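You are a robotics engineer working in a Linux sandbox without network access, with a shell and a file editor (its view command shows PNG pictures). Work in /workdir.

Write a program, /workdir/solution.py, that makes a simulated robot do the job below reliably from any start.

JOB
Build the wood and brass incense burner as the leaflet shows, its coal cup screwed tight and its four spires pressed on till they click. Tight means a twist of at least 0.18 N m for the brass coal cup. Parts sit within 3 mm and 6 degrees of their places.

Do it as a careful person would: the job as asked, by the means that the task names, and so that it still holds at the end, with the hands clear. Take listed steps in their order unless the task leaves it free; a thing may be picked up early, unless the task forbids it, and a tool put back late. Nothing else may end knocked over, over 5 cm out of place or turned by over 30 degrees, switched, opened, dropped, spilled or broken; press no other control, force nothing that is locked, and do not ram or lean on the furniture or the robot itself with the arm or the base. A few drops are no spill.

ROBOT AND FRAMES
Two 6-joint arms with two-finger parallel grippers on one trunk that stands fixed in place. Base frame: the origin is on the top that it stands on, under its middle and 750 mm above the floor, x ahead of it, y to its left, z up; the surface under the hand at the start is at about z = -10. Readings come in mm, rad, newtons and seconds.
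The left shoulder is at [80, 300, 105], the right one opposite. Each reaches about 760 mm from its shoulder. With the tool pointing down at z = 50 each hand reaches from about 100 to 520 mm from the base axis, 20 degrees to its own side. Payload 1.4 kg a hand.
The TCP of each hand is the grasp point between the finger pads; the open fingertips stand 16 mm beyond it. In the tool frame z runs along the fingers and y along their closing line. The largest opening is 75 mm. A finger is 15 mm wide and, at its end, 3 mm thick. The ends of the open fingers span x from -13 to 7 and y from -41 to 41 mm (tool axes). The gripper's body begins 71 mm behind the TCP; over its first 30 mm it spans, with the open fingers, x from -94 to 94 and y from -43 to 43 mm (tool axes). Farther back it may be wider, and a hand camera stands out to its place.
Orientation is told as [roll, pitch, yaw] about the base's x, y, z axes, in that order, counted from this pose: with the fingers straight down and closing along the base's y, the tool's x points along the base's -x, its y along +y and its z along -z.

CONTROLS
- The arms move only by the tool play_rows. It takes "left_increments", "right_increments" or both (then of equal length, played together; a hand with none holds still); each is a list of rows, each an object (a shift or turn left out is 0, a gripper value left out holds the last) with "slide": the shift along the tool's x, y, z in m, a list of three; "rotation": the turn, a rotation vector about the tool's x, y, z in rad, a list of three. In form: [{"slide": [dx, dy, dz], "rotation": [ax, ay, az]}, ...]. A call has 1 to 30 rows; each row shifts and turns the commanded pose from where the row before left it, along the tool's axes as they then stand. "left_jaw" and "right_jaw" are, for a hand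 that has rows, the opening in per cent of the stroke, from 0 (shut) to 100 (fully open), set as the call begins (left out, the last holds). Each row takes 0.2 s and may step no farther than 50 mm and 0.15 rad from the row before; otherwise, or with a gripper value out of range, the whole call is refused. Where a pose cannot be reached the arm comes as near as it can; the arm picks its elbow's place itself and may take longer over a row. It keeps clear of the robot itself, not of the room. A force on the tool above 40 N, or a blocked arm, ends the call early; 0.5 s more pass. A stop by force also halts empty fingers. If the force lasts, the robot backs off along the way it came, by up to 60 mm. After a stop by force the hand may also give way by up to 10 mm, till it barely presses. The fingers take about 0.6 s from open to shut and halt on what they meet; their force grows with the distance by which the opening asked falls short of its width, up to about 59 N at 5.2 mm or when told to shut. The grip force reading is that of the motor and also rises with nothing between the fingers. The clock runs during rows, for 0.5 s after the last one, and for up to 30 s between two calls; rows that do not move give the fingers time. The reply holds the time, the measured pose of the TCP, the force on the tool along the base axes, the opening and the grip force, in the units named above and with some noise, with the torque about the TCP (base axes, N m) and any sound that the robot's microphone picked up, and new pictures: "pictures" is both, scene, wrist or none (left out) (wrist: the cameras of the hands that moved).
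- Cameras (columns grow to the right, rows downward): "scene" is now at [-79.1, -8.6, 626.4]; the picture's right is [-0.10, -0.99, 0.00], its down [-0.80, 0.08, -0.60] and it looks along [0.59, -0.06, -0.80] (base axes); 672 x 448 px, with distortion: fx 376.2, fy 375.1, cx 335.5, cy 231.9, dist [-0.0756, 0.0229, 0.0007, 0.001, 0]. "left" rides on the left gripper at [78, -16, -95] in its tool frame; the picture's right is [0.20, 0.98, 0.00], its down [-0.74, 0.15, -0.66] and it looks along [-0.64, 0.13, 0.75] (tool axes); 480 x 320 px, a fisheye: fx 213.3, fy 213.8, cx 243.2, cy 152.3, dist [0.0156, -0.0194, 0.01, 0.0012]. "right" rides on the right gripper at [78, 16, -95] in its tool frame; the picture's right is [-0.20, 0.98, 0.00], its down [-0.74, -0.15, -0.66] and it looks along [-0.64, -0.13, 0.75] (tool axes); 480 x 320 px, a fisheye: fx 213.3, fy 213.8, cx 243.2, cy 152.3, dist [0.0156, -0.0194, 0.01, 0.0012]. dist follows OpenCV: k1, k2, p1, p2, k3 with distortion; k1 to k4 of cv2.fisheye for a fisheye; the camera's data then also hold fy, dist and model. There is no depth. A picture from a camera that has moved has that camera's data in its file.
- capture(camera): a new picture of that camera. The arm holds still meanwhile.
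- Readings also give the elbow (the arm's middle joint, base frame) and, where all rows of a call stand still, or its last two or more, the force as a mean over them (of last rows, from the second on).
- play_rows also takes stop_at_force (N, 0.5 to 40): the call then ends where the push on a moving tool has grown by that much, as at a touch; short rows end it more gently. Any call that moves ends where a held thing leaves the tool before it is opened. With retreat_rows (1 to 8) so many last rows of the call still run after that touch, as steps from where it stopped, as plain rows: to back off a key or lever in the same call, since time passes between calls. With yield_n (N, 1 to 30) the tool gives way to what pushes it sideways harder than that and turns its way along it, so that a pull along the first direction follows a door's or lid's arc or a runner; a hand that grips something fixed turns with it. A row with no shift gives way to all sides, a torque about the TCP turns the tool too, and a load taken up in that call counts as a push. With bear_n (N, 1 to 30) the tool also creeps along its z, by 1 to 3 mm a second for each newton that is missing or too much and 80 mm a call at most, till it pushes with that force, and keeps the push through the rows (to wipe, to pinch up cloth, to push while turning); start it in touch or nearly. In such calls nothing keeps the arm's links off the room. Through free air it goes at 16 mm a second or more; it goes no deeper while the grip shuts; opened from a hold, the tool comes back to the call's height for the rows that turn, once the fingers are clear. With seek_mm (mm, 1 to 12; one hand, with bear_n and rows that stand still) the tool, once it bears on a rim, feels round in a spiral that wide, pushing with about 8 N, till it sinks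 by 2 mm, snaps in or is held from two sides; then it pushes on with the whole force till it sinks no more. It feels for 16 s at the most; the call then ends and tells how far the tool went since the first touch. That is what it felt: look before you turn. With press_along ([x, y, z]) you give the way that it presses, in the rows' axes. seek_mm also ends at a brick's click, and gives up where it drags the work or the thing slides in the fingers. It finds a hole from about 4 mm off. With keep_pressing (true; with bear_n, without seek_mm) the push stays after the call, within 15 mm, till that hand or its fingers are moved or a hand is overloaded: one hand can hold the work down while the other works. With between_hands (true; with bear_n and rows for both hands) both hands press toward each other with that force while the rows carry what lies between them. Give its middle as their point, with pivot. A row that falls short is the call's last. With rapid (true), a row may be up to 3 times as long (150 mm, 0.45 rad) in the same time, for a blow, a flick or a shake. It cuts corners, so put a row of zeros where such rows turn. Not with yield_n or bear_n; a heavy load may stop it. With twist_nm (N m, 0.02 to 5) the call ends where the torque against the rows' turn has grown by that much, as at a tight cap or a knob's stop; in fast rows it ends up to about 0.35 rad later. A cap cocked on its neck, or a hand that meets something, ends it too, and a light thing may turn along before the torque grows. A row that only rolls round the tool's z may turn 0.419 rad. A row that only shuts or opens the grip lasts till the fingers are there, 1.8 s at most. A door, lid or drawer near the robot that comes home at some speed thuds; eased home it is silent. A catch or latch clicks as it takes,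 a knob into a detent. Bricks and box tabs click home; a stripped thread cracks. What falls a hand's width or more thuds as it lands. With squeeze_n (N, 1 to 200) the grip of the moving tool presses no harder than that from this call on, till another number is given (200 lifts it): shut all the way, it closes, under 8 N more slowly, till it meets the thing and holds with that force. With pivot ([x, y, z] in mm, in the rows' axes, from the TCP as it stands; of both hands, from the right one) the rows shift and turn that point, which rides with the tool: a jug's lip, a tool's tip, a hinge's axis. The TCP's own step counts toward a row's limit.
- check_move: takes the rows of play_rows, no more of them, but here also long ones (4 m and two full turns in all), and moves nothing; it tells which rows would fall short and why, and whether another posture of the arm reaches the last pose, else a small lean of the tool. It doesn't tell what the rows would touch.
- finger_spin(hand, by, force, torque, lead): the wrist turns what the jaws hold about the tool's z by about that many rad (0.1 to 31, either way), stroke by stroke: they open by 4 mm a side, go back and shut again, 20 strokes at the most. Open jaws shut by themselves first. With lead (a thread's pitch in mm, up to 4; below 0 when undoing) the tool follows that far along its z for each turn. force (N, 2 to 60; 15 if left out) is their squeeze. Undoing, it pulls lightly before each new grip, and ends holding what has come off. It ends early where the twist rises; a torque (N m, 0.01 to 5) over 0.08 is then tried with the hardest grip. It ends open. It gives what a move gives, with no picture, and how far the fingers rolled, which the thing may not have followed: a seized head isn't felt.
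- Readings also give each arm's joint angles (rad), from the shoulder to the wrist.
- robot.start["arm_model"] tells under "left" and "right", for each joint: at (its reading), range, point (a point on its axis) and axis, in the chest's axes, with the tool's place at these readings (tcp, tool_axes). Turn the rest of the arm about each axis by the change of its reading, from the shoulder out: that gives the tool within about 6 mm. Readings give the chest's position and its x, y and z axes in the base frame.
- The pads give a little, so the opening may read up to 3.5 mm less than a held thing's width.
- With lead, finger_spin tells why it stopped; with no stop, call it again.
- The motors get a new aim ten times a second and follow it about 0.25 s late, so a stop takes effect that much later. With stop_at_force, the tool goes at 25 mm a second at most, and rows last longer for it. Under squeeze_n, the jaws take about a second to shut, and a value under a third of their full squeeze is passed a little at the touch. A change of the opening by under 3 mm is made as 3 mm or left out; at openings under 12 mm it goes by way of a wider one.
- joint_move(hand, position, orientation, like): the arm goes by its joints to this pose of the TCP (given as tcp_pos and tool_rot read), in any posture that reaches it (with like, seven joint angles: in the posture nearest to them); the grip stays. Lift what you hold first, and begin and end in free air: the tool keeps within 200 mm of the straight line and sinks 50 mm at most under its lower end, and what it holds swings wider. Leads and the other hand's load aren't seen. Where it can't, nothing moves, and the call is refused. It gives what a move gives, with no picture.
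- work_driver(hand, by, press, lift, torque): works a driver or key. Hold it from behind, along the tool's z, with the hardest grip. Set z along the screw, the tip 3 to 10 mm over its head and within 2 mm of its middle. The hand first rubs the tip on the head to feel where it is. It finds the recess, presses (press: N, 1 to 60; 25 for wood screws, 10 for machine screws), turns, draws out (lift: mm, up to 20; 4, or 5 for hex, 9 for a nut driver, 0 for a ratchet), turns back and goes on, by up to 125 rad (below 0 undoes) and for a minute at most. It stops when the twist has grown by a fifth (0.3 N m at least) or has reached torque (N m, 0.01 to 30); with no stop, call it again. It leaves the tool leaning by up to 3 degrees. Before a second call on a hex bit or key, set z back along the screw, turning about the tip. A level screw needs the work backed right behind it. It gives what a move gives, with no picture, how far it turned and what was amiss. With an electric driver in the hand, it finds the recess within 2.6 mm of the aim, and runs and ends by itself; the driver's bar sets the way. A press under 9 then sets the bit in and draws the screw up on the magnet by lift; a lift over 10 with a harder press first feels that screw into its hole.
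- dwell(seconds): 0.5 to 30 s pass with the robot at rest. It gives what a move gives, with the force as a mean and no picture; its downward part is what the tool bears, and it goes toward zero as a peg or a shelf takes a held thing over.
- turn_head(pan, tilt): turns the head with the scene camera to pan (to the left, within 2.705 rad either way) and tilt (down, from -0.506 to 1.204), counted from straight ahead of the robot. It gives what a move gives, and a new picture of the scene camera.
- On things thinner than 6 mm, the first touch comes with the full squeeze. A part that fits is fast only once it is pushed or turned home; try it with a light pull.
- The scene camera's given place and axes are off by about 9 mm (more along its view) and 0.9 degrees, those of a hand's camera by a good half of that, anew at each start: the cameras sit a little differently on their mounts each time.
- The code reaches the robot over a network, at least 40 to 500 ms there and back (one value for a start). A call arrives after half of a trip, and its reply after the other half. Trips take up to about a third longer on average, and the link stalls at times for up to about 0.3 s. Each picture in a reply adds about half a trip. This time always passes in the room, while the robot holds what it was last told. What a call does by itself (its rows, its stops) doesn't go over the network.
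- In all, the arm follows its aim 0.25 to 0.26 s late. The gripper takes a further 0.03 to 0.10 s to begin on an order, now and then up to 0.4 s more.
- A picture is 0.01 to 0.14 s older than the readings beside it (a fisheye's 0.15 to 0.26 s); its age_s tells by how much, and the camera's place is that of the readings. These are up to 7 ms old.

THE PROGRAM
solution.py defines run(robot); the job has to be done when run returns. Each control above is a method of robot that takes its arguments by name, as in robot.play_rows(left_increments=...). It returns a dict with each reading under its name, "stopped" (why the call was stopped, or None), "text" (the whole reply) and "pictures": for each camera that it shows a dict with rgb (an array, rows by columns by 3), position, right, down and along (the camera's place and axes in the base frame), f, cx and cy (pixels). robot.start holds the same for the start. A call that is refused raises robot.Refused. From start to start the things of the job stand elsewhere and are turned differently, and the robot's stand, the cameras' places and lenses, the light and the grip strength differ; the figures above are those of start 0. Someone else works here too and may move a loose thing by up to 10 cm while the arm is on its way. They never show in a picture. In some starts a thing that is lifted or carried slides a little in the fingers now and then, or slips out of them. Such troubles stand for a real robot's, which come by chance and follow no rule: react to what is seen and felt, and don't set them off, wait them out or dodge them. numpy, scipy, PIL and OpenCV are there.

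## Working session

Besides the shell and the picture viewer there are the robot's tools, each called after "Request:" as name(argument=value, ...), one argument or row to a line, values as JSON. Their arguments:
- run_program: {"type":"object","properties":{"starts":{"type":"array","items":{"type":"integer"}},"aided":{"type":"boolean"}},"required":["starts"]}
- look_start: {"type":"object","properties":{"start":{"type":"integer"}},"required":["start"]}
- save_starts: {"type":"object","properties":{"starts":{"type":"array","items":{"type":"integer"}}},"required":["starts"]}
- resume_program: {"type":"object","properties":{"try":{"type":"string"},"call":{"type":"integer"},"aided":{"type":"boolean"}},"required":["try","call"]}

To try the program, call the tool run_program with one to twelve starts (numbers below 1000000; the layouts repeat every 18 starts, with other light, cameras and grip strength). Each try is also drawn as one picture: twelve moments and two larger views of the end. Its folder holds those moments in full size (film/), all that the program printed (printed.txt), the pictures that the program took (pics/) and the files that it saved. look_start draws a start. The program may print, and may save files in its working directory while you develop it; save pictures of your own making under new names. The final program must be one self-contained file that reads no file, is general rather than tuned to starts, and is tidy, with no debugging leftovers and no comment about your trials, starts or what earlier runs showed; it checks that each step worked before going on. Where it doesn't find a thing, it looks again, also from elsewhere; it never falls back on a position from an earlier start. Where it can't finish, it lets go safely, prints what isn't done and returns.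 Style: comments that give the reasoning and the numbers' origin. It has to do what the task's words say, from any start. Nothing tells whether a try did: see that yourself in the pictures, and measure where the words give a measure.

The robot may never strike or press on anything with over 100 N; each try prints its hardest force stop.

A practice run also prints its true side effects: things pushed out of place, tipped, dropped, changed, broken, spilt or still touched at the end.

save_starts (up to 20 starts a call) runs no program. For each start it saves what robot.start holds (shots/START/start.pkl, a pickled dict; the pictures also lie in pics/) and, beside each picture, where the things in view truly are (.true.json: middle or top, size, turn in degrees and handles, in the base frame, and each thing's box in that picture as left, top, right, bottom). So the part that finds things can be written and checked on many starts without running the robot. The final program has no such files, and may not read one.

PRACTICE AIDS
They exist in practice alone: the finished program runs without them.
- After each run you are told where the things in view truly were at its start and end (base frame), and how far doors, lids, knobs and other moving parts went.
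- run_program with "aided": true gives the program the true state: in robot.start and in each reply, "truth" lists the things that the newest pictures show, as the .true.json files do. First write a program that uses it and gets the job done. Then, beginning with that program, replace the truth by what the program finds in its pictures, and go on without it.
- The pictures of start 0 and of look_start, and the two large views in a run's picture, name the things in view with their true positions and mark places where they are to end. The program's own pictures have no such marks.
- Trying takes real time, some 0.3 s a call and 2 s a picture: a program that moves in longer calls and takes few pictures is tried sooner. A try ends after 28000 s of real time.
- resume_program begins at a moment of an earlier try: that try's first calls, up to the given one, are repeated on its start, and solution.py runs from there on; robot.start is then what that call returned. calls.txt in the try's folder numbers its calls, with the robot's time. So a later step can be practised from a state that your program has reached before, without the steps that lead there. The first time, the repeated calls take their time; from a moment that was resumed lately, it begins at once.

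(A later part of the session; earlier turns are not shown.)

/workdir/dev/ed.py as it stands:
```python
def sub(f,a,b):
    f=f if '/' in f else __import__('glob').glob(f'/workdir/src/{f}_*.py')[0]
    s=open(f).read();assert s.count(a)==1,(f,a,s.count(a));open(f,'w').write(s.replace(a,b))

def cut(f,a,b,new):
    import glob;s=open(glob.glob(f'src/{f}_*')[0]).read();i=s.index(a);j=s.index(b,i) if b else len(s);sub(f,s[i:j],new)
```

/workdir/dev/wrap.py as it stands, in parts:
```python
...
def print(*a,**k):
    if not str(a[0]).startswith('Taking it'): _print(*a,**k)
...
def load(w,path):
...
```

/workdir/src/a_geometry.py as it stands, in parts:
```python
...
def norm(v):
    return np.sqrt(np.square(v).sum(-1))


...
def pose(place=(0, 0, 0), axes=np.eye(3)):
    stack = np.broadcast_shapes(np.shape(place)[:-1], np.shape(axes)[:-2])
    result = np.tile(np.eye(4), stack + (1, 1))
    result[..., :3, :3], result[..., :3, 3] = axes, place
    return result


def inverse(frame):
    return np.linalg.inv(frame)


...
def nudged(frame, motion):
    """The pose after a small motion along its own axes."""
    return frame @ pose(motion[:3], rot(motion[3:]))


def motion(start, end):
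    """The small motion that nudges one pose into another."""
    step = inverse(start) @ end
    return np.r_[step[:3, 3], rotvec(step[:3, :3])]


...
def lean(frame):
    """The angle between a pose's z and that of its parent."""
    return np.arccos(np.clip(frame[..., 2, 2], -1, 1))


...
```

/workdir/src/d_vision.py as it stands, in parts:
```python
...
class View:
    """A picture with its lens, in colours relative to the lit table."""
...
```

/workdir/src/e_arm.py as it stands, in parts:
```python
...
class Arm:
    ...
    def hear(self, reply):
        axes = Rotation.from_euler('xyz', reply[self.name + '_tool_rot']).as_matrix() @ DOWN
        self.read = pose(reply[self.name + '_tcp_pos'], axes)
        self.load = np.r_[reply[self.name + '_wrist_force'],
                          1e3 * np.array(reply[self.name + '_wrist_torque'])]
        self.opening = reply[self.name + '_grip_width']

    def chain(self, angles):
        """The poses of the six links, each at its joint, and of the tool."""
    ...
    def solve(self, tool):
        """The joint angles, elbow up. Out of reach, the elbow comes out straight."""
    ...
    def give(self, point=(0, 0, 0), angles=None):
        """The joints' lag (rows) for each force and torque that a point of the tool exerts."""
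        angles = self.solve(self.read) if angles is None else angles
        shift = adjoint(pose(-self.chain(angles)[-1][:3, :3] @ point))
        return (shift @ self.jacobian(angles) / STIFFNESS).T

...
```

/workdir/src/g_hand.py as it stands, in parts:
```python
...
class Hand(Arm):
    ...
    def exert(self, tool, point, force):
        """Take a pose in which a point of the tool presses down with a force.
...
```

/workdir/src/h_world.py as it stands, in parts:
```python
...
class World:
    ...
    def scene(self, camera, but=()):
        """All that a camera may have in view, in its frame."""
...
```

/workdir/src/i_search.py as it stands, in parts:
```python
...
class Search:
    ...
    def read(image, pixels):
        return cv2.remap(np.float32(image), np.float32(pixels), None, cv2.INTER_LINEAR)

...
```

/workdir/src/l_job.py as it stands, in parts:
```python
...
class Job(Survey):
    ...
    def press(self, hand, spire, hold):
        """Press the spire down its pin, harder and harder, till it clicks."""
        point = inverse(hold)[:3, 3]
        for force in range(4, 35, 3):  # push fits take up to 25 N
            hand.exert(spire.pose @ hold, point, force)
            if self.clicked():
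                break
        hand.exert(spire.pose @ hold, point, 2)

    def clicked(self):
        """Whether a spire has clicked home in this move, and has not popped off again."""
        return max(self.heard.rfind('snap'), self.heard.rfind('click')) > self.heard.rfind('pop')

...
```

Request:
resume_program(
  try="088_start311",
  call=675,
  aided=true,
)

```text
start 311: the program ran to its end; ended at 1341 s after 2 calls; force stops 0; side effects: mab head is still touched; mab spire0 is still touched; picture: runs/090_start311/film.png
truly, at the start (base frame, mm): incense burner foot middle [258.0, -16.0, 75.0], turned -129.0 degrees; turned pillar middle [176.0, 188.0, 51.0], turned -66.0 degrees; turned pillar middle [197.0, 140.0, 51.0], turned -66.0 degrees; turned pillar middle [128.0, 166.0, 51.0], turned -66.0 degrees; turned pillar middle [149.0, 119.0, 51.0], turned -66.0 degrees; red middle spindle middle [201.0, 333.0, 31.0], turned 23.0 degrees; incense burner head middle [295.0, -239.0, 27.0], turned 13.0 degrees; pierced brass dome middle [456.0, -235.0, 24.0], turned 36.0 degrees; brass coal cup middle [131.0, -207.0, 26.0], turned 21.0 degrees; brass corner spire middle [484.0, 114.0, 7.0], turned -160.0 degrees; brass corner spire middle [433.0, 121.0, 7.0], turned 14.0 degrees; brass corner spire middle [456.0, 264.0, 7.0], turned -47.0 degrees; leaflet middle [629.0, 157.0, 132.0], turned -91.0 degrees; pillar holder middle [162.0, 153.0, 9.0], turned -66.0 degrees; tin of brass polish middle [663.0, -396.0, 13.0], turned -77.0 degrees
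truly, at the end (base frame, mm): incense burner foot middle [257.0, -14.0, 75.0], turned -131.0 degrees; turned pillar middle [260.0, -56.0, 85.0], turned -117.0 degrees; turned pillar middle [215.0, -17.0, 85.0], turned -177.0 degrees; turned pillar middle [254.0, 28.0, 85.0], turned -86.0 degrees; incense burner head middle [257.0, -14.0, 145.0], turned 138.0 degrees; pierced brass dome middle [456.0, -235.0, 24.0], turned 36.0 degrees; brass coal cup middle [257.0, -14.0, 166.0], turned 14.0 degrees; brass corner spire middle [261.0, -88.0, 184.0], turned -87.0 degrees; brass corner spire middle [331.0, -10.0, 182.0], turned 128.0 degrees; brass corner spire middle [253.0, 60.0, 182.0], turned 116.0 degrees; brass corner spire middle [183.0, -18.0, 182.0], turned 109.0 degrees; pillar holder middle [162.0, 153.0, 9.0], turned -66.0 degrees
{'stopped': None, 'time_s': 1339.1, 'right_tcp_pos': [264.3, -98.0, 178.9], 'right_tool_rot': [-0.056, 0.883, -1.588], 'right_wrist_force': [-1.3, -0.2, 2.3], 'right_wrist_torque': [0.07, -0.03, 0.01], 'right_grip_width': 13.9, 'right_grasp_force': 53.7, 'right_joint angles': [0.213, -0.257, 0.0, 2.217, 0.993, 0.702, 1.862], 'right_elbow': [14.0, -310.1, 360.0], "right joints allow a turn about the tool's z of": [0.175, -4.189]}
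right incense burner head [257.0, -14.0, 145.0] 138.0 0
right brass corner spire [261.0, -88.0, 184.0] -87.0 0
right brass corner spire [331.0, -10.0, 182.0] 128.0 0
right brass corner spire [253.0, 60.0, 182.0] 116.0 0
right brass corner spire [183.0, -18.0, 182.0] 109.0 0
scene incense burner head [257.0, -14.0, 145.0] 138.0 0
scene brass corner spire [261.0, -88.0, 184.0] -87.0 0
scene brass corner spire [331.0, -10.0, 182.0] 128.0 0
scene brass corner spire [253.0, 60.0, 182.0] 116.0 0
scene brass corner spire [183.0, -18.0, 182.0] 109.0 0
```

Request:
resume_program(
  try="088_start311",
  call=683,
  aided=true,
)

```text
start 311: the program ran to its end; ended at 1353 s after 2 calls; force stops 0; side effects: mab head is still touched; mab spire0 is still touched; picture: runs/091_start311/film.png
truly, at the start (base frame, mm): incense burner foot middle [258.0, -16.0, 75.0], turned -129.0 degrees; turned pillar middle [176.0, 188.0, 51.0], turned -66.0 degrees; turned pillar middle [197.0, 140.0, 51.0], turned -66.0 degrees; turned pillar middle [128.0, 166.0, 51.0], turned -66.0 degrees; turned pillar middle [149.0, 119.0, 51.0], turned -66.0 degrees; red middle spindle middle [201.0, 333.0, 31.0], turned 23.0 degrees; incense burner head middle [295.0, -239.0, 27.0], turned 13.0 degrees; pierced brass dome middle [456.0, -235.0, 24.0], turned 36.0 degrees; brass coal cup middle [131.0, -207.0, 26.0], turned 21.0 degrees; brass corner spire middle [484.0, 114.0, 7.0], turned -160.0 degrees; brass corner spire middle [433.0, 121.0, 7.0], turned 14.0 degrees; brass corner spire middle [456.0, 264.0, 7.0], turned -47.0 degrees; leaflet middle [629.0, 157.0, 132.0], turned -91.0 degrees; pillar holder middle [162.0, 153.0, 9.0], turned -66.0 degrees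; tin of brass polish middle [663.0, -396.0, 13.0], turned -77.0 degrees
truly, at the end (base frame, mm): incense burner foot middle [257.0, -15.0, 75.0], turned -131.0 degrees; turned pillar middle [260.0, -57.0, 85.0], turned -117.0 degrees; turned pillar middle [215.0, -17.0, 85.0], turned -177.0 degrees; turned pillar middle [254.0, 28.0, 85.0], turned -86.0 degrees; incense burner head middle [257.0, -14.0, 145.0], turned 138.0 degrees; pierced brass dome middle [456.0, -235.0, 24.0], turned 36.0 degrees; brass coal cup middle [257.0, -15.0, 166.0], turned 14.0 degrees; brass corner spire middle [261.0, -89.0, 183.0], turned -87.0 degrees; brass corner spire middle [331.0, -11.0, 182.0], turned 128.0 degrees; brass corner spire middle [253.0, 60.0, 182.0], turned 116.0 degrees; brass corner spire middle [183.0, -18.0, 182.0], turned 109.0 degrees; pillar holder middle [162.0, 153.0, 9.0], turned -66.0 degrees
{'stopped': None, 'time_s': 1351.5, 'right_tcp_pos': [263.3, -100.7, 170.1], 'right_tool_rot': [-0.091, 0.845, -1.621], 'right_wrist_force': [0.6, 2.7, 24.5], 'right_wrist_torque': [0.28, 0.04, -0.06], 'right_grip_width': 13.9, 'right_grasp_force': 53.7, 'right_joint angles': [0.215, -0.25, 0.0, 2.222, 1.007, 0.735, 1.866], 'right_elbow': [16.0, -310.1, 361.0], "right joints allow a turn about the tool's z of": [0.175, -4.189]}
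right incense burner head [257.0, -14.0, 145.0] 138.0 0
right brass corner spire [261.0, -89.0, 183.0] -87.0 0
right brass corner spire [331.0, -11.0, 182.0] 128.0 0
right brass corner spire [253.0, 60.0, 182.0] 116.0 0
right brass corner spire [183.0, -18.0, 182.0] 109.0 0
scene incense burner head [257.0, -14.0, 145.0] 138.0 0
scene brass corner spire [261.0, -89.0, 183.0] -87.0 0
scene brass corner spire [331.0, -11.0, 182.0] 128.0 0
scene brass corner spire [253.0, 60.0, 182.0] 116.0 0
scene brass corner spire [183.0, -18.0, 182.0] 109.0 0
```

```bash
cd /workdir && cat > solution.py <<'E'
def run(robot):
    s=robot.start
    K=('right_tcp_pos','right_tool_rot','right_wrist_force','right_wrist_torque','right_grip_width','stopped')
    def peek(tag,s):
        print(tag,[s.get(k) for k in K],{k:s[k] for k in s if 'sound' in k})
        r=robot.capture(camera='right')
        T=r['truth'];T=T['things'] if isinstance(T,dict) else T
        print('   ',[(t['centre'],t['tilt']) for t in T if 'head' in t['name'] or 'spire' in t['name'] and t['centre'][1]<-25])
    peek('start',s)
    peek('open',robot.play_rows(right_increments=[{}]*3,right_jaw=26.5/.75))
    peek('wait',robot.dwell(seconds=1))
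E
```

```text
(no output)
```

Request:
resume_program(
  try="088_start311",
  call=685,
  aided=true,
)

```text
start 311: the program ran to its end; ended at 1361 s after 5 calls; force stops 0; side effects: none; picture: runs/092_start311/film.png
truly, at the start (base frame, mm): incense burner foot middle [258.0, -16.0, 75.0], turned -129.0 degrees; turned pillar middle [176.0, 188.0, 51.0], turned -66.0 degrees; turned pillar middle [197.0, 140.0, 51.0], turned -66.0 degrees; turned pillar middle [128.0, 166.0, 51.0], turned -66.0 degrees; turned pillar middle [149.0, 119.0, 51.0], turned -66.0 degrees; red middle spindle middle [201.0, 333.0, 31.0], turned 23.0 degrees; incense burner head middle [295.0, -239.0, 27.0], turned 13.0 degrees; pierced brass dome middle [456.0, -235.0, 24.0], turned 36.0 degrees; brass coal cup middle [131.0, -207.0, 26.0], turned 21.0 degrees; brass corner spire middle [484.0, 114.0, 7.0], turned -160.0 degrees; brass corner spire middle [433.0, 121.0, 7.0], turned 14.0 degrees; brass corner spire middle [456.0, 264.0, 7.0], turned -47.0 degrees; leaflet middle [629.0, 157.0, 132.0], turned -91.0 degrees; pillar holder middle [162.0, 153.0, 9.0], turned -66.0 degrees; tin of brass polish middle [663.0, -396.0, 13.0], turned -77.0 degrees
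truly, at the end (base frame, mm): incense burner foot middle [256.0, -14.0, 75.0], turned -131.0 degrees; turned pillar middle [259.0, -56.0, 85.0], turned -118.0 degrees; turned pillar middle [214.0, -16.0, 85.0], turned -177.0 degrees; turned pillar middle [254.0, 29.0, 85.0], turned -87.0 degrees; incense burner head middle [256.0, -14.0, 145.0], turned 137.0 degrees; pierced brass dome middle [456.0, -235.0, 24.0], turned 36.0 degrees; brass coal cup middle [256.0, -14.0, 166.0], turned 13.0 degrees; brass corner spire middle [257.0, -37.0, 147.0], turned -81.0 degrees; brass corner spire middle [331.0, -11.0, 182.0], turned 127.0 degrees; brass corner spire middle [253.0, 61.0, 182.0], turned 115.0 degrees; brass corner spire middle [182.0, -17.0, 182.0], turned 108.0 degrees; pillar holder middle [162.0, 153.0, 9.0], turned -66.0 degrees
start [[263.1, -94.3, 188.5], [-0.064, 0.934, -1.585], [-0.7, -1.8, 0.1], [0.06, -0.01, 0.03], 13.9, 'stopped in row 3 (right hand): the arm was blocked (hand on something outside); the commanded pose is now the measured one'] {}
    [([256.0, -14.0, 145.0], 0), ([261.0, -87.0, 190.0], 2)]
open [[265.5, -99.0, 176.1], [-0.049, 0.869, -1.586], [-1.1, -0.8, 1.7], [0.04, -0.06, 0.02], 25.9, None] {}
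    [([256.0, -14.0, 145.0], 0), ([257.0, -37.0, 147.0], 90)]
wait [[265.5, -99.0, 176.1], [-0.049, 0.869, -1.586], [-0.1, 0.5, -0.3], [0.11, -0.02, -0.01], 25.9, None] {}
    [([256.0, -14.0, 145.0], 0), ([257.0, -37.0, 147.0], 90)]
```

```bash
cd /workdir && cat src/*.py > /tmp/s.py && cat > /tmp/t.py <<'E'
import sys;sys.path.insert(0,'/tmp')
from s import *
class L: pass
l=L();l.reply={'right_tcp_pos':[264.3,-98.0,178.9-2],'right_tool_rot':[-0.056,0.883,-1.588],'right_wrist_force':[0,0,0],'right_wrist_torque':[0,0,0],'right_grip_width':14}
a=Arm(l,'right',-1);q=a.solve(a.read);print(q)
pt=inverse(a.read)[:3,:3]@np.array([0,0,-13.])+[0,0,13]
for f in (25,28,31,34):
    c=q-f*a.give(pt,q)[:,Z];m=motion(a.read,a.chain(c)[-1]);print(f,norm(m[:3]),norm(m[3:]),(c-q).round(2))
E
python /tmp/t.py; grep -h "blocked" runs/0[5-8]*/log.txt | cut -c1-150 | head -30; grep -l blocked runs/0[5-8]*/log.txt
```

```text
[ 0.2131029  -0.25778339  2.22515578  0.98466582  0.869248   -1.8628351 ]
25 110.76425736960383 0.48571648909957854 [ 0.    0.07  0.09  0.11 -0.4  -0.  ]
28 123.45765286357215 0.5436647733115761 [ 0.    0.08  0.1   0.12 -0.45 -0.  ]
31 135.97041800464527 0.6015020921760287 [ 0.    0.09  0.12  0.13 -0.5  -0.  ]
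34 148.2880379654587 0.6592168772507225 [ 0.    0.1   0.13  0.14 -0.55 -0.01]
489 772s !! {'stopped': 'stopped in row 23 (left hand): the arm was blocked; the commanded pose is now the measured one', 'stopped in row 23 (left han
489 772s MISHAP the left arm stopped: stopped in row 23 (left hand): the arm was blocked; the commanded pose is now the measured one
520 835s !! {'stopped': 'stopped in row 10 (left hand): the arm was blocked; the commanded pose is now the measured one', 'stopped in row 10 (left han
520 835s MISHAP the left arm stopped: stopped in row 10 (left hand): the arm was blocked; the commanded pose is now the measured one
701 1175s !! {'stopped': 'stopped in row 7 (left hand): the arm was blocked; the commanded pose is now the measured one', 'stopped in row 7 (left hand
701 1175s MISHAP the left arm stopped: stopped in row 7 (left hand): the arm was blocked; the commanded pose is now the measured one
625 948s !! {'stopped': "stopped in row 1 (right hand): the arm was blocked (hand on the robot's body); the commanded pose is now the measured one", '
625 948s MISHAP the right arm stopped: stopped in row 1 (right hand): the arm was blocked (hand on the robot's body); the commanded pose is now the me
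488 804s !! {'stopped': 'stopped in row 10 (left hand): the arm was blocked; the commanded pose is now the measured one', 'stopped in row 10 (left han
488 804s MISHAP the left arm stopped: stopped in row 10 (left hand): the arm was blocked; the commanded pose is now the measured one
runs/063_start98/log.txt
runs/064_start98/log.txt
runs/067_start112/log.txt
runs/078_start76/log.txt
runs/080_start150/log.txt
```

```bash
cd /workdir && grep -c -H "does not click" runs/0[6-8]*/log.txt | grep -v ":0"; cat > /tmp/t.py <<'E'
import sys,glob,pickle;sys.path.insert(0,'/tmp')
from s import *
class L: pass
out=[]
for f in sorted(glob.glob('runs/0[5-8]*/rec.pkl')):
    try: R=pickle.load(open(f,'rb'))
    except Exception as e: continue
    l=L();l.reply=R[0][2];A={'left':Arm(l,'left',1),'right':Arm(l,'right',-1)}
    for n,(name,kw,r) in enumerate(R):
        if name!='play_rows': continue
        h='left' if 'left_increments' in kw else 'right';a=A[h];a.hear(r)
        lag=a.give()@a.load
        if abs(lag).max()>0.33 or (r['stopped'] and 'block' in r['stopped']): out.append((abs(lag).max(),f[5:-8],n,lag.round(2),a.load[:3],(r['stopped'] or '')[:70]))
out.sort(key=lambda o:-o[0])
for o in out[:40]: print(*o[1:])
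print(len(out))
E
python /tmp/t.py
```

```text
runs/066_start112/log.txt:3
runs/067_start112/log.txt:5
runs/068_start112/log.txt:1
runs/069_start112/log.txt:6
runs/070_start112/log.txt:1
061_start91 31 [-0.01 -0.11 -0.03  0.4  -0.13  0.06] [ -9.9 -15.5  20.2] 
061_start91 30 [-0.01 -0.12 -0.04  0.38 -0.14  0.11] [ -8.5 -14.3  23.1] 
061_start91 11 [-0.   -0.12 -0.14 -0.35 -0.02  0.04] [ 2.6  1.  29.6] 
067_start112 192 [-0.   -0.13 -0.11 -0.34 -0.02  0.  ] [ 1.2 -2.6 20.6] 
078_start76 41 [-0. -0. -0. -0.  0.  0.] [0.2 0.3 0.3] stopped in row 1 (right hand): the arm was blocked (hand on the robot'
067_start112 193 [ 0. -0. -0. -0. -0. -0.] [-0.3  0.5  0.2] stopped in row 7 (left hand): the arm was blocked; the commanded pose 
6
```

```bash
cd /workdir && for f in 19 22 25 28 31 34; do echo $f $(cat runs/0[6-8]*/log.txt | grep -c " x ($f,)"); done; grep -H -E " x \((31|34),\)" runs/0[6-8]*/log.txt | cut -c6-190 | head -40; cat runs/0[6-8]*/log.txt | grep -c " x (4,)"; grep -l "does not click" runs/08*/printed.txt
```

```text
19 157
22 89
25 33
28 13
31 7
34 14
066_start112/log.txt:529 866s x (31,) off [ 3.2 4.3 -10.6] [ 2.1 -1.6 -0.3] push [ -0.8 1.3 -28.3] tz 47 20 F [ 0.4 -0.2 -27.1] w 13.7
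066_start112/log.txt:530 868s x (34,) off [ 3.5 4.4 -11.2] [ 2.1 -1.6 -0.3] push [ -0.9 1.4 -31.2] tz 54 20 F [ -0. -0. -32.] w 13.7
066_start112/log.txt:554 909s x (31,) off [ 2.9 3.9 -9.8] [ 1.9 -1.5 -0.3] push [ -0.9 1.2 -28.6] tz 48 10 F [ 0.9 -0. -26.9] w 13.7
066_start112/log.txt:555 910s x (34,) off [ 2.9 4.2 -10.3] [ 2.1 -1.6 -0.4] push [ -1. 1.4 -31.6] tz 54 30 F [ 0.7 -0.7 -30.5] w 13.7
066_start112/log.txt:578 950s x (31,) off [ 2.6 4.4 -9.7] [ 1.8 -1.5 -0.3] push [ -0.7 1.2 -28.7] tz 28 10 F [ -0.8 2.5 -30.3] w 13.7
066_start112/log.txt:579 952s x (34,) off [ 1.9 5.2 -10.1] [ 1.8 -1.6 -0.4] push [ -0.7 1.4 -31.6] tz 10 -10 F [ -0.9 -0.1 -31.6] w 13.7
067_start112/log.txt:555 914s x (34,) off [-17.6 5.3 6.7] [1.4 5. 0.5] push [ -0.9 -2. -30.8] tz -16 0 F [ -0.4 -0.9 -26.9] w 9.1
067_start112/log.txt:597 982s x (34,) off [-32. -3.9 -11.5] [ 0.3 10.3 -1.6] push [ -3.4 -1.7 -27.6] tz 54 20 F [ -2.4 0.2 -27.2] w 5.3
067_start112/log.txt:622 1028s x (34,) off [-31. -0.9 -12.3] [ 0.6 9.6 -0.9] push [ -3.6 -1.8 -28.2] tz 31 -30 F [ -2.7 -1. -25.7] w 5.7
067_start112/log.txt:648 1074s x (34,) off [-12.8 -0.2 6.2] [ 0.1 4. -0.1] push [ -2. -1.2 -30.8] tz -9 30 F [ 0.1 1.8 -29.1] w 8.7
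067_start112/log.txt:672 1117s x (34,) off [-10.9 -0.7 8.5] [-0. 3.5 0. ] push [ -1.8 -1. -31.3] tz -32 40 F [ -1.8 -0.9 -30.9] w 8.0
067_start112/log.txt:728 1223s x (34,) off [-26.2 7.7 -13.3] [1.4 9. 1.6] push [ -2.9 -2.5 -28. ] tz 30 -30 F [ -0.5 0.7 -26.4] w 5.7
067_start112/log.txt:759 1275s x (34,) off [-23.9 13.5 -13.3] [2.5 8.6 2. ] push [ -2.8 -1.9 -26.9] tz 13 -20 F [ -2.7 -1.9 -26.6] w 5.3
068_start112/log.txt:530 869s x (31,) off [ 3.6 4.6 -12.1] [ 2.1 -2.3 -0.6] push [ -0.2 0.2 -30.8] tz 9 10 F [ 1.2 -3.1 -28.7] w 13.7
068_start112/log.txt:531 870s x (34,) off [ 3.4 5.2 -12.6] [ 2.1 -2.4 -0.7] push [ -0.1 0.1 -33.9] tz 1 10 F [ 1.2 -2.3 -32.3] w 13.7
068_start112/log.txt:556 914s x (31,) off [ 2.5 4. -10.5] [ 2. -2.2 -0.4] push [ -0. 0.2 -30.7] tz 6 -20 F [ 2.7 -4.2 -28.2] w 13.7
068_start112/log.txt:557 916s x (34,) off [ 3. 3.9 -10.7] [ 2. -2.2 -0.4] push [ -0.1 0.1 -33.8] tz 13 40 F [ 0.4 -1.5 -32.5] w 13.7
070_start112/log.txt:530 867s x (31,) off [ 2.6 4.1 -11.7] [ 1.9 -1.8 -0.5] push [ -0.8 1.6 -28. ] tz 63 -20 F [ 0.6 0.5 -27.8] w 13.7
070_start112/log.txt:531 868s x (34,) off [ 3.3 4.5 -12.5] [ 2.1 -2. -0.6] push [ -1. 1.8 -30.9] tz 81 20 F [ 0.8 -0.5 -29.1] w 13.7
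087_start230/log.txt:642 1278s x (31,) off [ -2.1 2.9 -12.9] [1.2 2.2 0.3] push [ -0.9 -1.8 -28.2] tz -23 60 F [ -1.7 -3.6 -30.6] w 13.6
087_start230/log.txt:643 1280s x (34,) off [ -3.2 1.9 -13.8] [1.1 2.5 0.2] push [ -1.1 -1.9 -31. ] tz -31 50 F [ -1.7 -2.7 -34.5] w 13.6
296
runs/088_start301/printed.txt
```

```bash
cd /workdir && ls runs/090_start311/film runs/090_start311/pics; ls runs/088_start301/pics | grep png | sed 's/.png//' | sort -n | awk -F_ '$1>540' | tr '\n' ' '; python - <<'E'
import cv2,glob,numpy as np
a=cv2.imread(sorted(glob.glob('/workdir/runs/091_start311/pics/*right.png'))[-1])[::-1,::-1];b=cv2.imread(sorted(glob.glob('/workdir/runs/091_start311/pics/*scene.png'))[-1])
g=lambda im:(255*(im/255.)**.6).astype(np.uint8)
a=cv2.resize(g(a[140:240,185:285]),None,fx=6,fy=6,interpolation=cv2.INTER_CUBIC);b=cv2.resize(g(b[170:270,330:430]),None,fx=6,fy=6,interpolation=cv2.INTER_CUBIC)
cv2.imwrite('/workdir/v/a.png',np.hstack([a,b]))
E
```

```text
runs/090_start311/film:
00_1321s.png
01_1321s.png
02_1321s.png
03_1340s.png
04_1340s.png
05_1340s.png
06_1340s.png
07_1340s.png
08_1340s.png
09_1341s.png
10_1341s.png
11_1341s.png

runs/090_start311/pics:
738_right.json
738_right.png
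739_scene.json
739_scene.png
541_left 543_left 545_left 559_left 562_left 564_left 566_left 571_left 575_left 576_scene 579_left 598_left 599_scene 604_right 606_right 608_right 627_right 631_right 633_right 635_right 649_right 652_right 654_right 656_right 660_right 664_right 665_scene 667_right 688_right 691_right 693_right 695_right 709_right 714_left 716_left 718_left 721_left 725_left 726_scene 728_left 752_left 758_right 760_right 762_right 776_right 779_right 781_right 783_right 786_right 790_right 791_scene 793_right 807_right 
```

View /workdir/v/a.png

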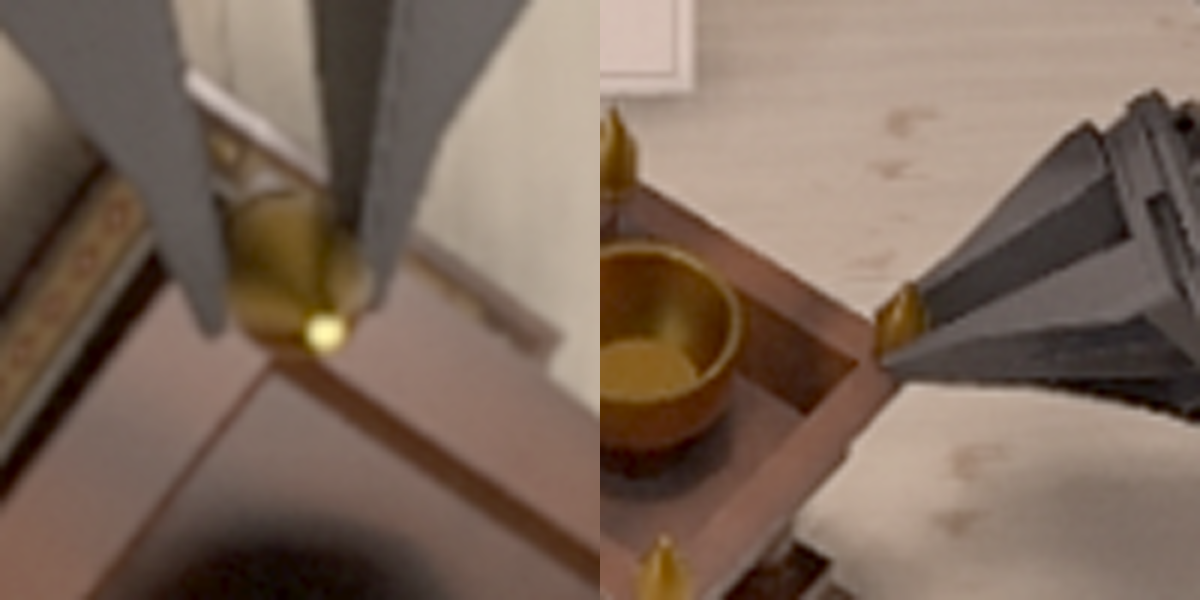

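```bash
cd /workdir && cat > /tmp/t.py <<'E'
import sys,glob,pickle;sys.path.insert(0,'/tmp')
from s import *
class L: pass
out=[]
for f in sorted(glob.glob('runs/0[5-8]*/rec.pkl')):
    try: R=pickle.load(open(f,'rb'))
    except Exception as e: continue
    l=L();l.reply=R[0][2];A={'left':Arm(l,'left',1),'right':Arm(l,'right',-1)};C={};prev=None
    for n,(name,kw,r) in enumerate(R):
        if name=='joint_move': C[kw['hand']]=pose(kw['position'],Rotation.from_euler('xyz',kw['orientation']).as_matrix()@DOWN)
        if name!='play_rows': continue
        h='left' if 'left_increments' in kw else 'right';a=A[h];old=a.read;a.hear(r)
        if C.get(h) is None: continue
        for row in kw[h+'_increments']: C[h]=nudged(C[h],np.r_[row['slide'],row['rotation']]*ROW_UNITS)
        rd=old if r['stopped'] else a.read
        lag=a.solve(C[h])-a.solve(rd);m=motion(rd,C[h])
        if abs(lag).max()>0.3 and len(kw[h+'_increments'])<12: out.append((abs(lag).max(),f[5:-8],n,lag.round(2),round(norm(m[:3])),round(norm(m[3:]),2),a.load[2],(r['stopped'] or '')[:70]))
        if r['stopped'] or any('out of reach' in k for k in r): C[h]=None
out.sort(key=lambda o:-o[0])
for o in out[:24]: print(*o[1:])
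print(len(out))
E
python /tmp/t.py
```

```text
067_start112 193 [ 0.    0.17  0.14  0.44  0.02 -0.  ] 198 0.76 0.2 stopped in row 7 (left hand): the arm was blocked; the commanded pose 
067_start112 192 [ 0.    0.14  0.12  0.36  0.01 -0.  ] 166 0.62 20.6 
067_start112 220 [0.   0.1  0.13 0.35 0.12 0.01] 133 0.6 26.4 
067_start112 114 [ 0.    0.1   0.13  0.34 -0.06  0.  ] 125 0.57 25.7 
061_start91 11 [ 0.    0.12  0.13  0.32  0.01 -0.04] 132 0.57 29.6 
061_start91 12 [ 0.    0.12  0.12  0.32  0.02 -0.04] 131 0.56 24.9 
068_start112 23 [ 0.    0.17  0.15  0.32 -0.12  0.  ] 153 0.65 32.3 
061_start91 13 [ 0.    0.12  0.12  0.32  0.03 -0.04] 129 0.55 27.2 
060_start100 72 [-0.01  0.13  0.1   0.31  0.02  0.07] 134 0.54 22.3 
061_start91 14 [ 0.01  0.12  0.12  0.31  0.04 -0.05] 127 0.54 28.2 
060_start100 71 [-0.01  0.13  0.1   0.31  0.02  0.06] 134 0.54 22.9 
060_start100 75 [-0.01  0.14  0.1   0.31  0.01  0.07] 132 0.53 22.3 
060_start100 74 [-0.01  0.13  0.1   0.3   0.02  0.07] 133 0.54 21.8 
061_start91 15 [ 0.    0.12  0.12  0.3   0.05 -0.06] 124 0.53 25.4 
060_start100 69 [-0.    0.13  0.11  0.3   0.    0.03] 135 0.54 23.0 
060_start100 68 [ 0.    0.13  0.11  0.3  -0.01  0.02] 135 0.54 23.7 
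060_start100 70 [-0.    0.13  0.11  0.3   0.01  0.05] 134 0.54 21.0 
17
```

```bash
cd /workdir && cat > /tmp/t.py <<'E'
import sys,glob,pickle,re,json,os;sys.path.insert(0,'/tmp')
from s import *
class L: pass
out=[]
for d in sorted(glob.glob('runs/07[1-9]*')+glob.glob('runs/08*')):
    if not os.path.exists(d+'/log.txt') or not os.path.exists(d+'/start.pkl'): continue
    S=pickle.load(open(d+'/start.pkl','rb'));l=L();l.reply=S;A={'left':Arm(l,'left',1),'right':Arm(l,'right',-1)}
    M={h:inverse(A[h].read)@View(S['pictures'][h]).given for h in A}
    P=[p for p in sorted(glob.glob(d+'/pics/*.json'),key=lambda p:int(os.path.basename(p).split('_')[0])) if 'true' not in p and '/000_' not in p]
    last=None;cur=None
    for line in open(d+'/log.txt'):
        m=re.search(r'pic(\d+) ([lr]):',line)
        if m: last=(int(m[1]),m[2]);cur=None
        m=re.search(r' x \((\d+),\)',line)
        if m and int(m[1])==4 and last and last[0]<=len(P):
            f=P[last[0]-1];h='left' if 'left' in f else 'right' if 'right' in f else None
            if not h or h[0]!=last[1]: continue
            j=json.load(open(f))
            try: cam=pose(j['position'],np.array([j['right'],j['down'],j['along']]).T)
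            except KeyError: print(j);raise
            T=cam@inverse(M[h]);q=A[h].solve(T);g=A[h].give(np.array([0,0,10.]),q)[:,Z]
            cur=[d[5:],abs(g).max(),abs(g).argmax(),180-lean(T)/DEG,4];out.append(cur)
        elif m and cur: cur[4]=max(cur[4],int(m[1]))
s=np.array([0.45/o[1] for o in out]);print(len(s),np.percentile(s,[0,5,10,25,50,75]).round(1))
for o in sorted(out,key=lambda o:-o[1]*o[4])[:14]: print(o[0],round(o[1]*o[4],2),o[2],round(o[3]),o[4])
E
python /tmp/t.py
```

```text
67 [24.2 28.8 36.3 45.8 50.  54.1]
087_start230 0.37 3 50 25
087_start230 0.31 3 31 34
087_start240 0.29 3 55 16
087_start224 0.27 3 40 22
087_start232 0.26 4 50 16
087_start224 0.25 3 36 22
082_start168 0.24 3 59 13
086_start222 0.24 3 32 25
087_start232 0.23 3 39 19
087_start232 0.23 3 34 22
087_start225 0.23 3 31 25
087_start233 0.23 3 31 25
087_start240 0.22 3 31 25
086_start222 0.22 3 33 22
```

```bash
cd /workdir && python - <<'E'
exec(open('dev/ed.py').read())
sub('l','''        """Press the spire down its pin, harder and harder, till it clicks."""
        point = inverse(hold)[:3, 3]
        for force in range(4, 35, 3):  # push fits take up to 25 N
            hand.exert(spire.pose @ hold, point, force)
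            if self.clicked():
                break
''','''        """Press the spire down its pin, harder and harder, till it clicks.

        The robot stops at 40 N, or with the wrist held some 0.5 rad off its command. The push
        stays short of both, for after a stop the arm rebounds and pulls the spire off."""
        point = inverse(hold)[:3, 3]
        most = min(34, int(0.46 / abs(hand.give(point)[:, Z]).max()))  # push fits take up to 25 N
        for force in range(4, most + 1, 3):
            hand.exert(spire.pose @ hold, point, force)
            if self.clicked() or hand.load[Z] > 33:
                break
''')
E
cat src/*.py > solution.py; awk 'length>100' solution.py; python -m py_compile solution.py; df -h /workdir | tail -1
```

```text
/dev/vda        252G  8.9G   73G  11% /
```

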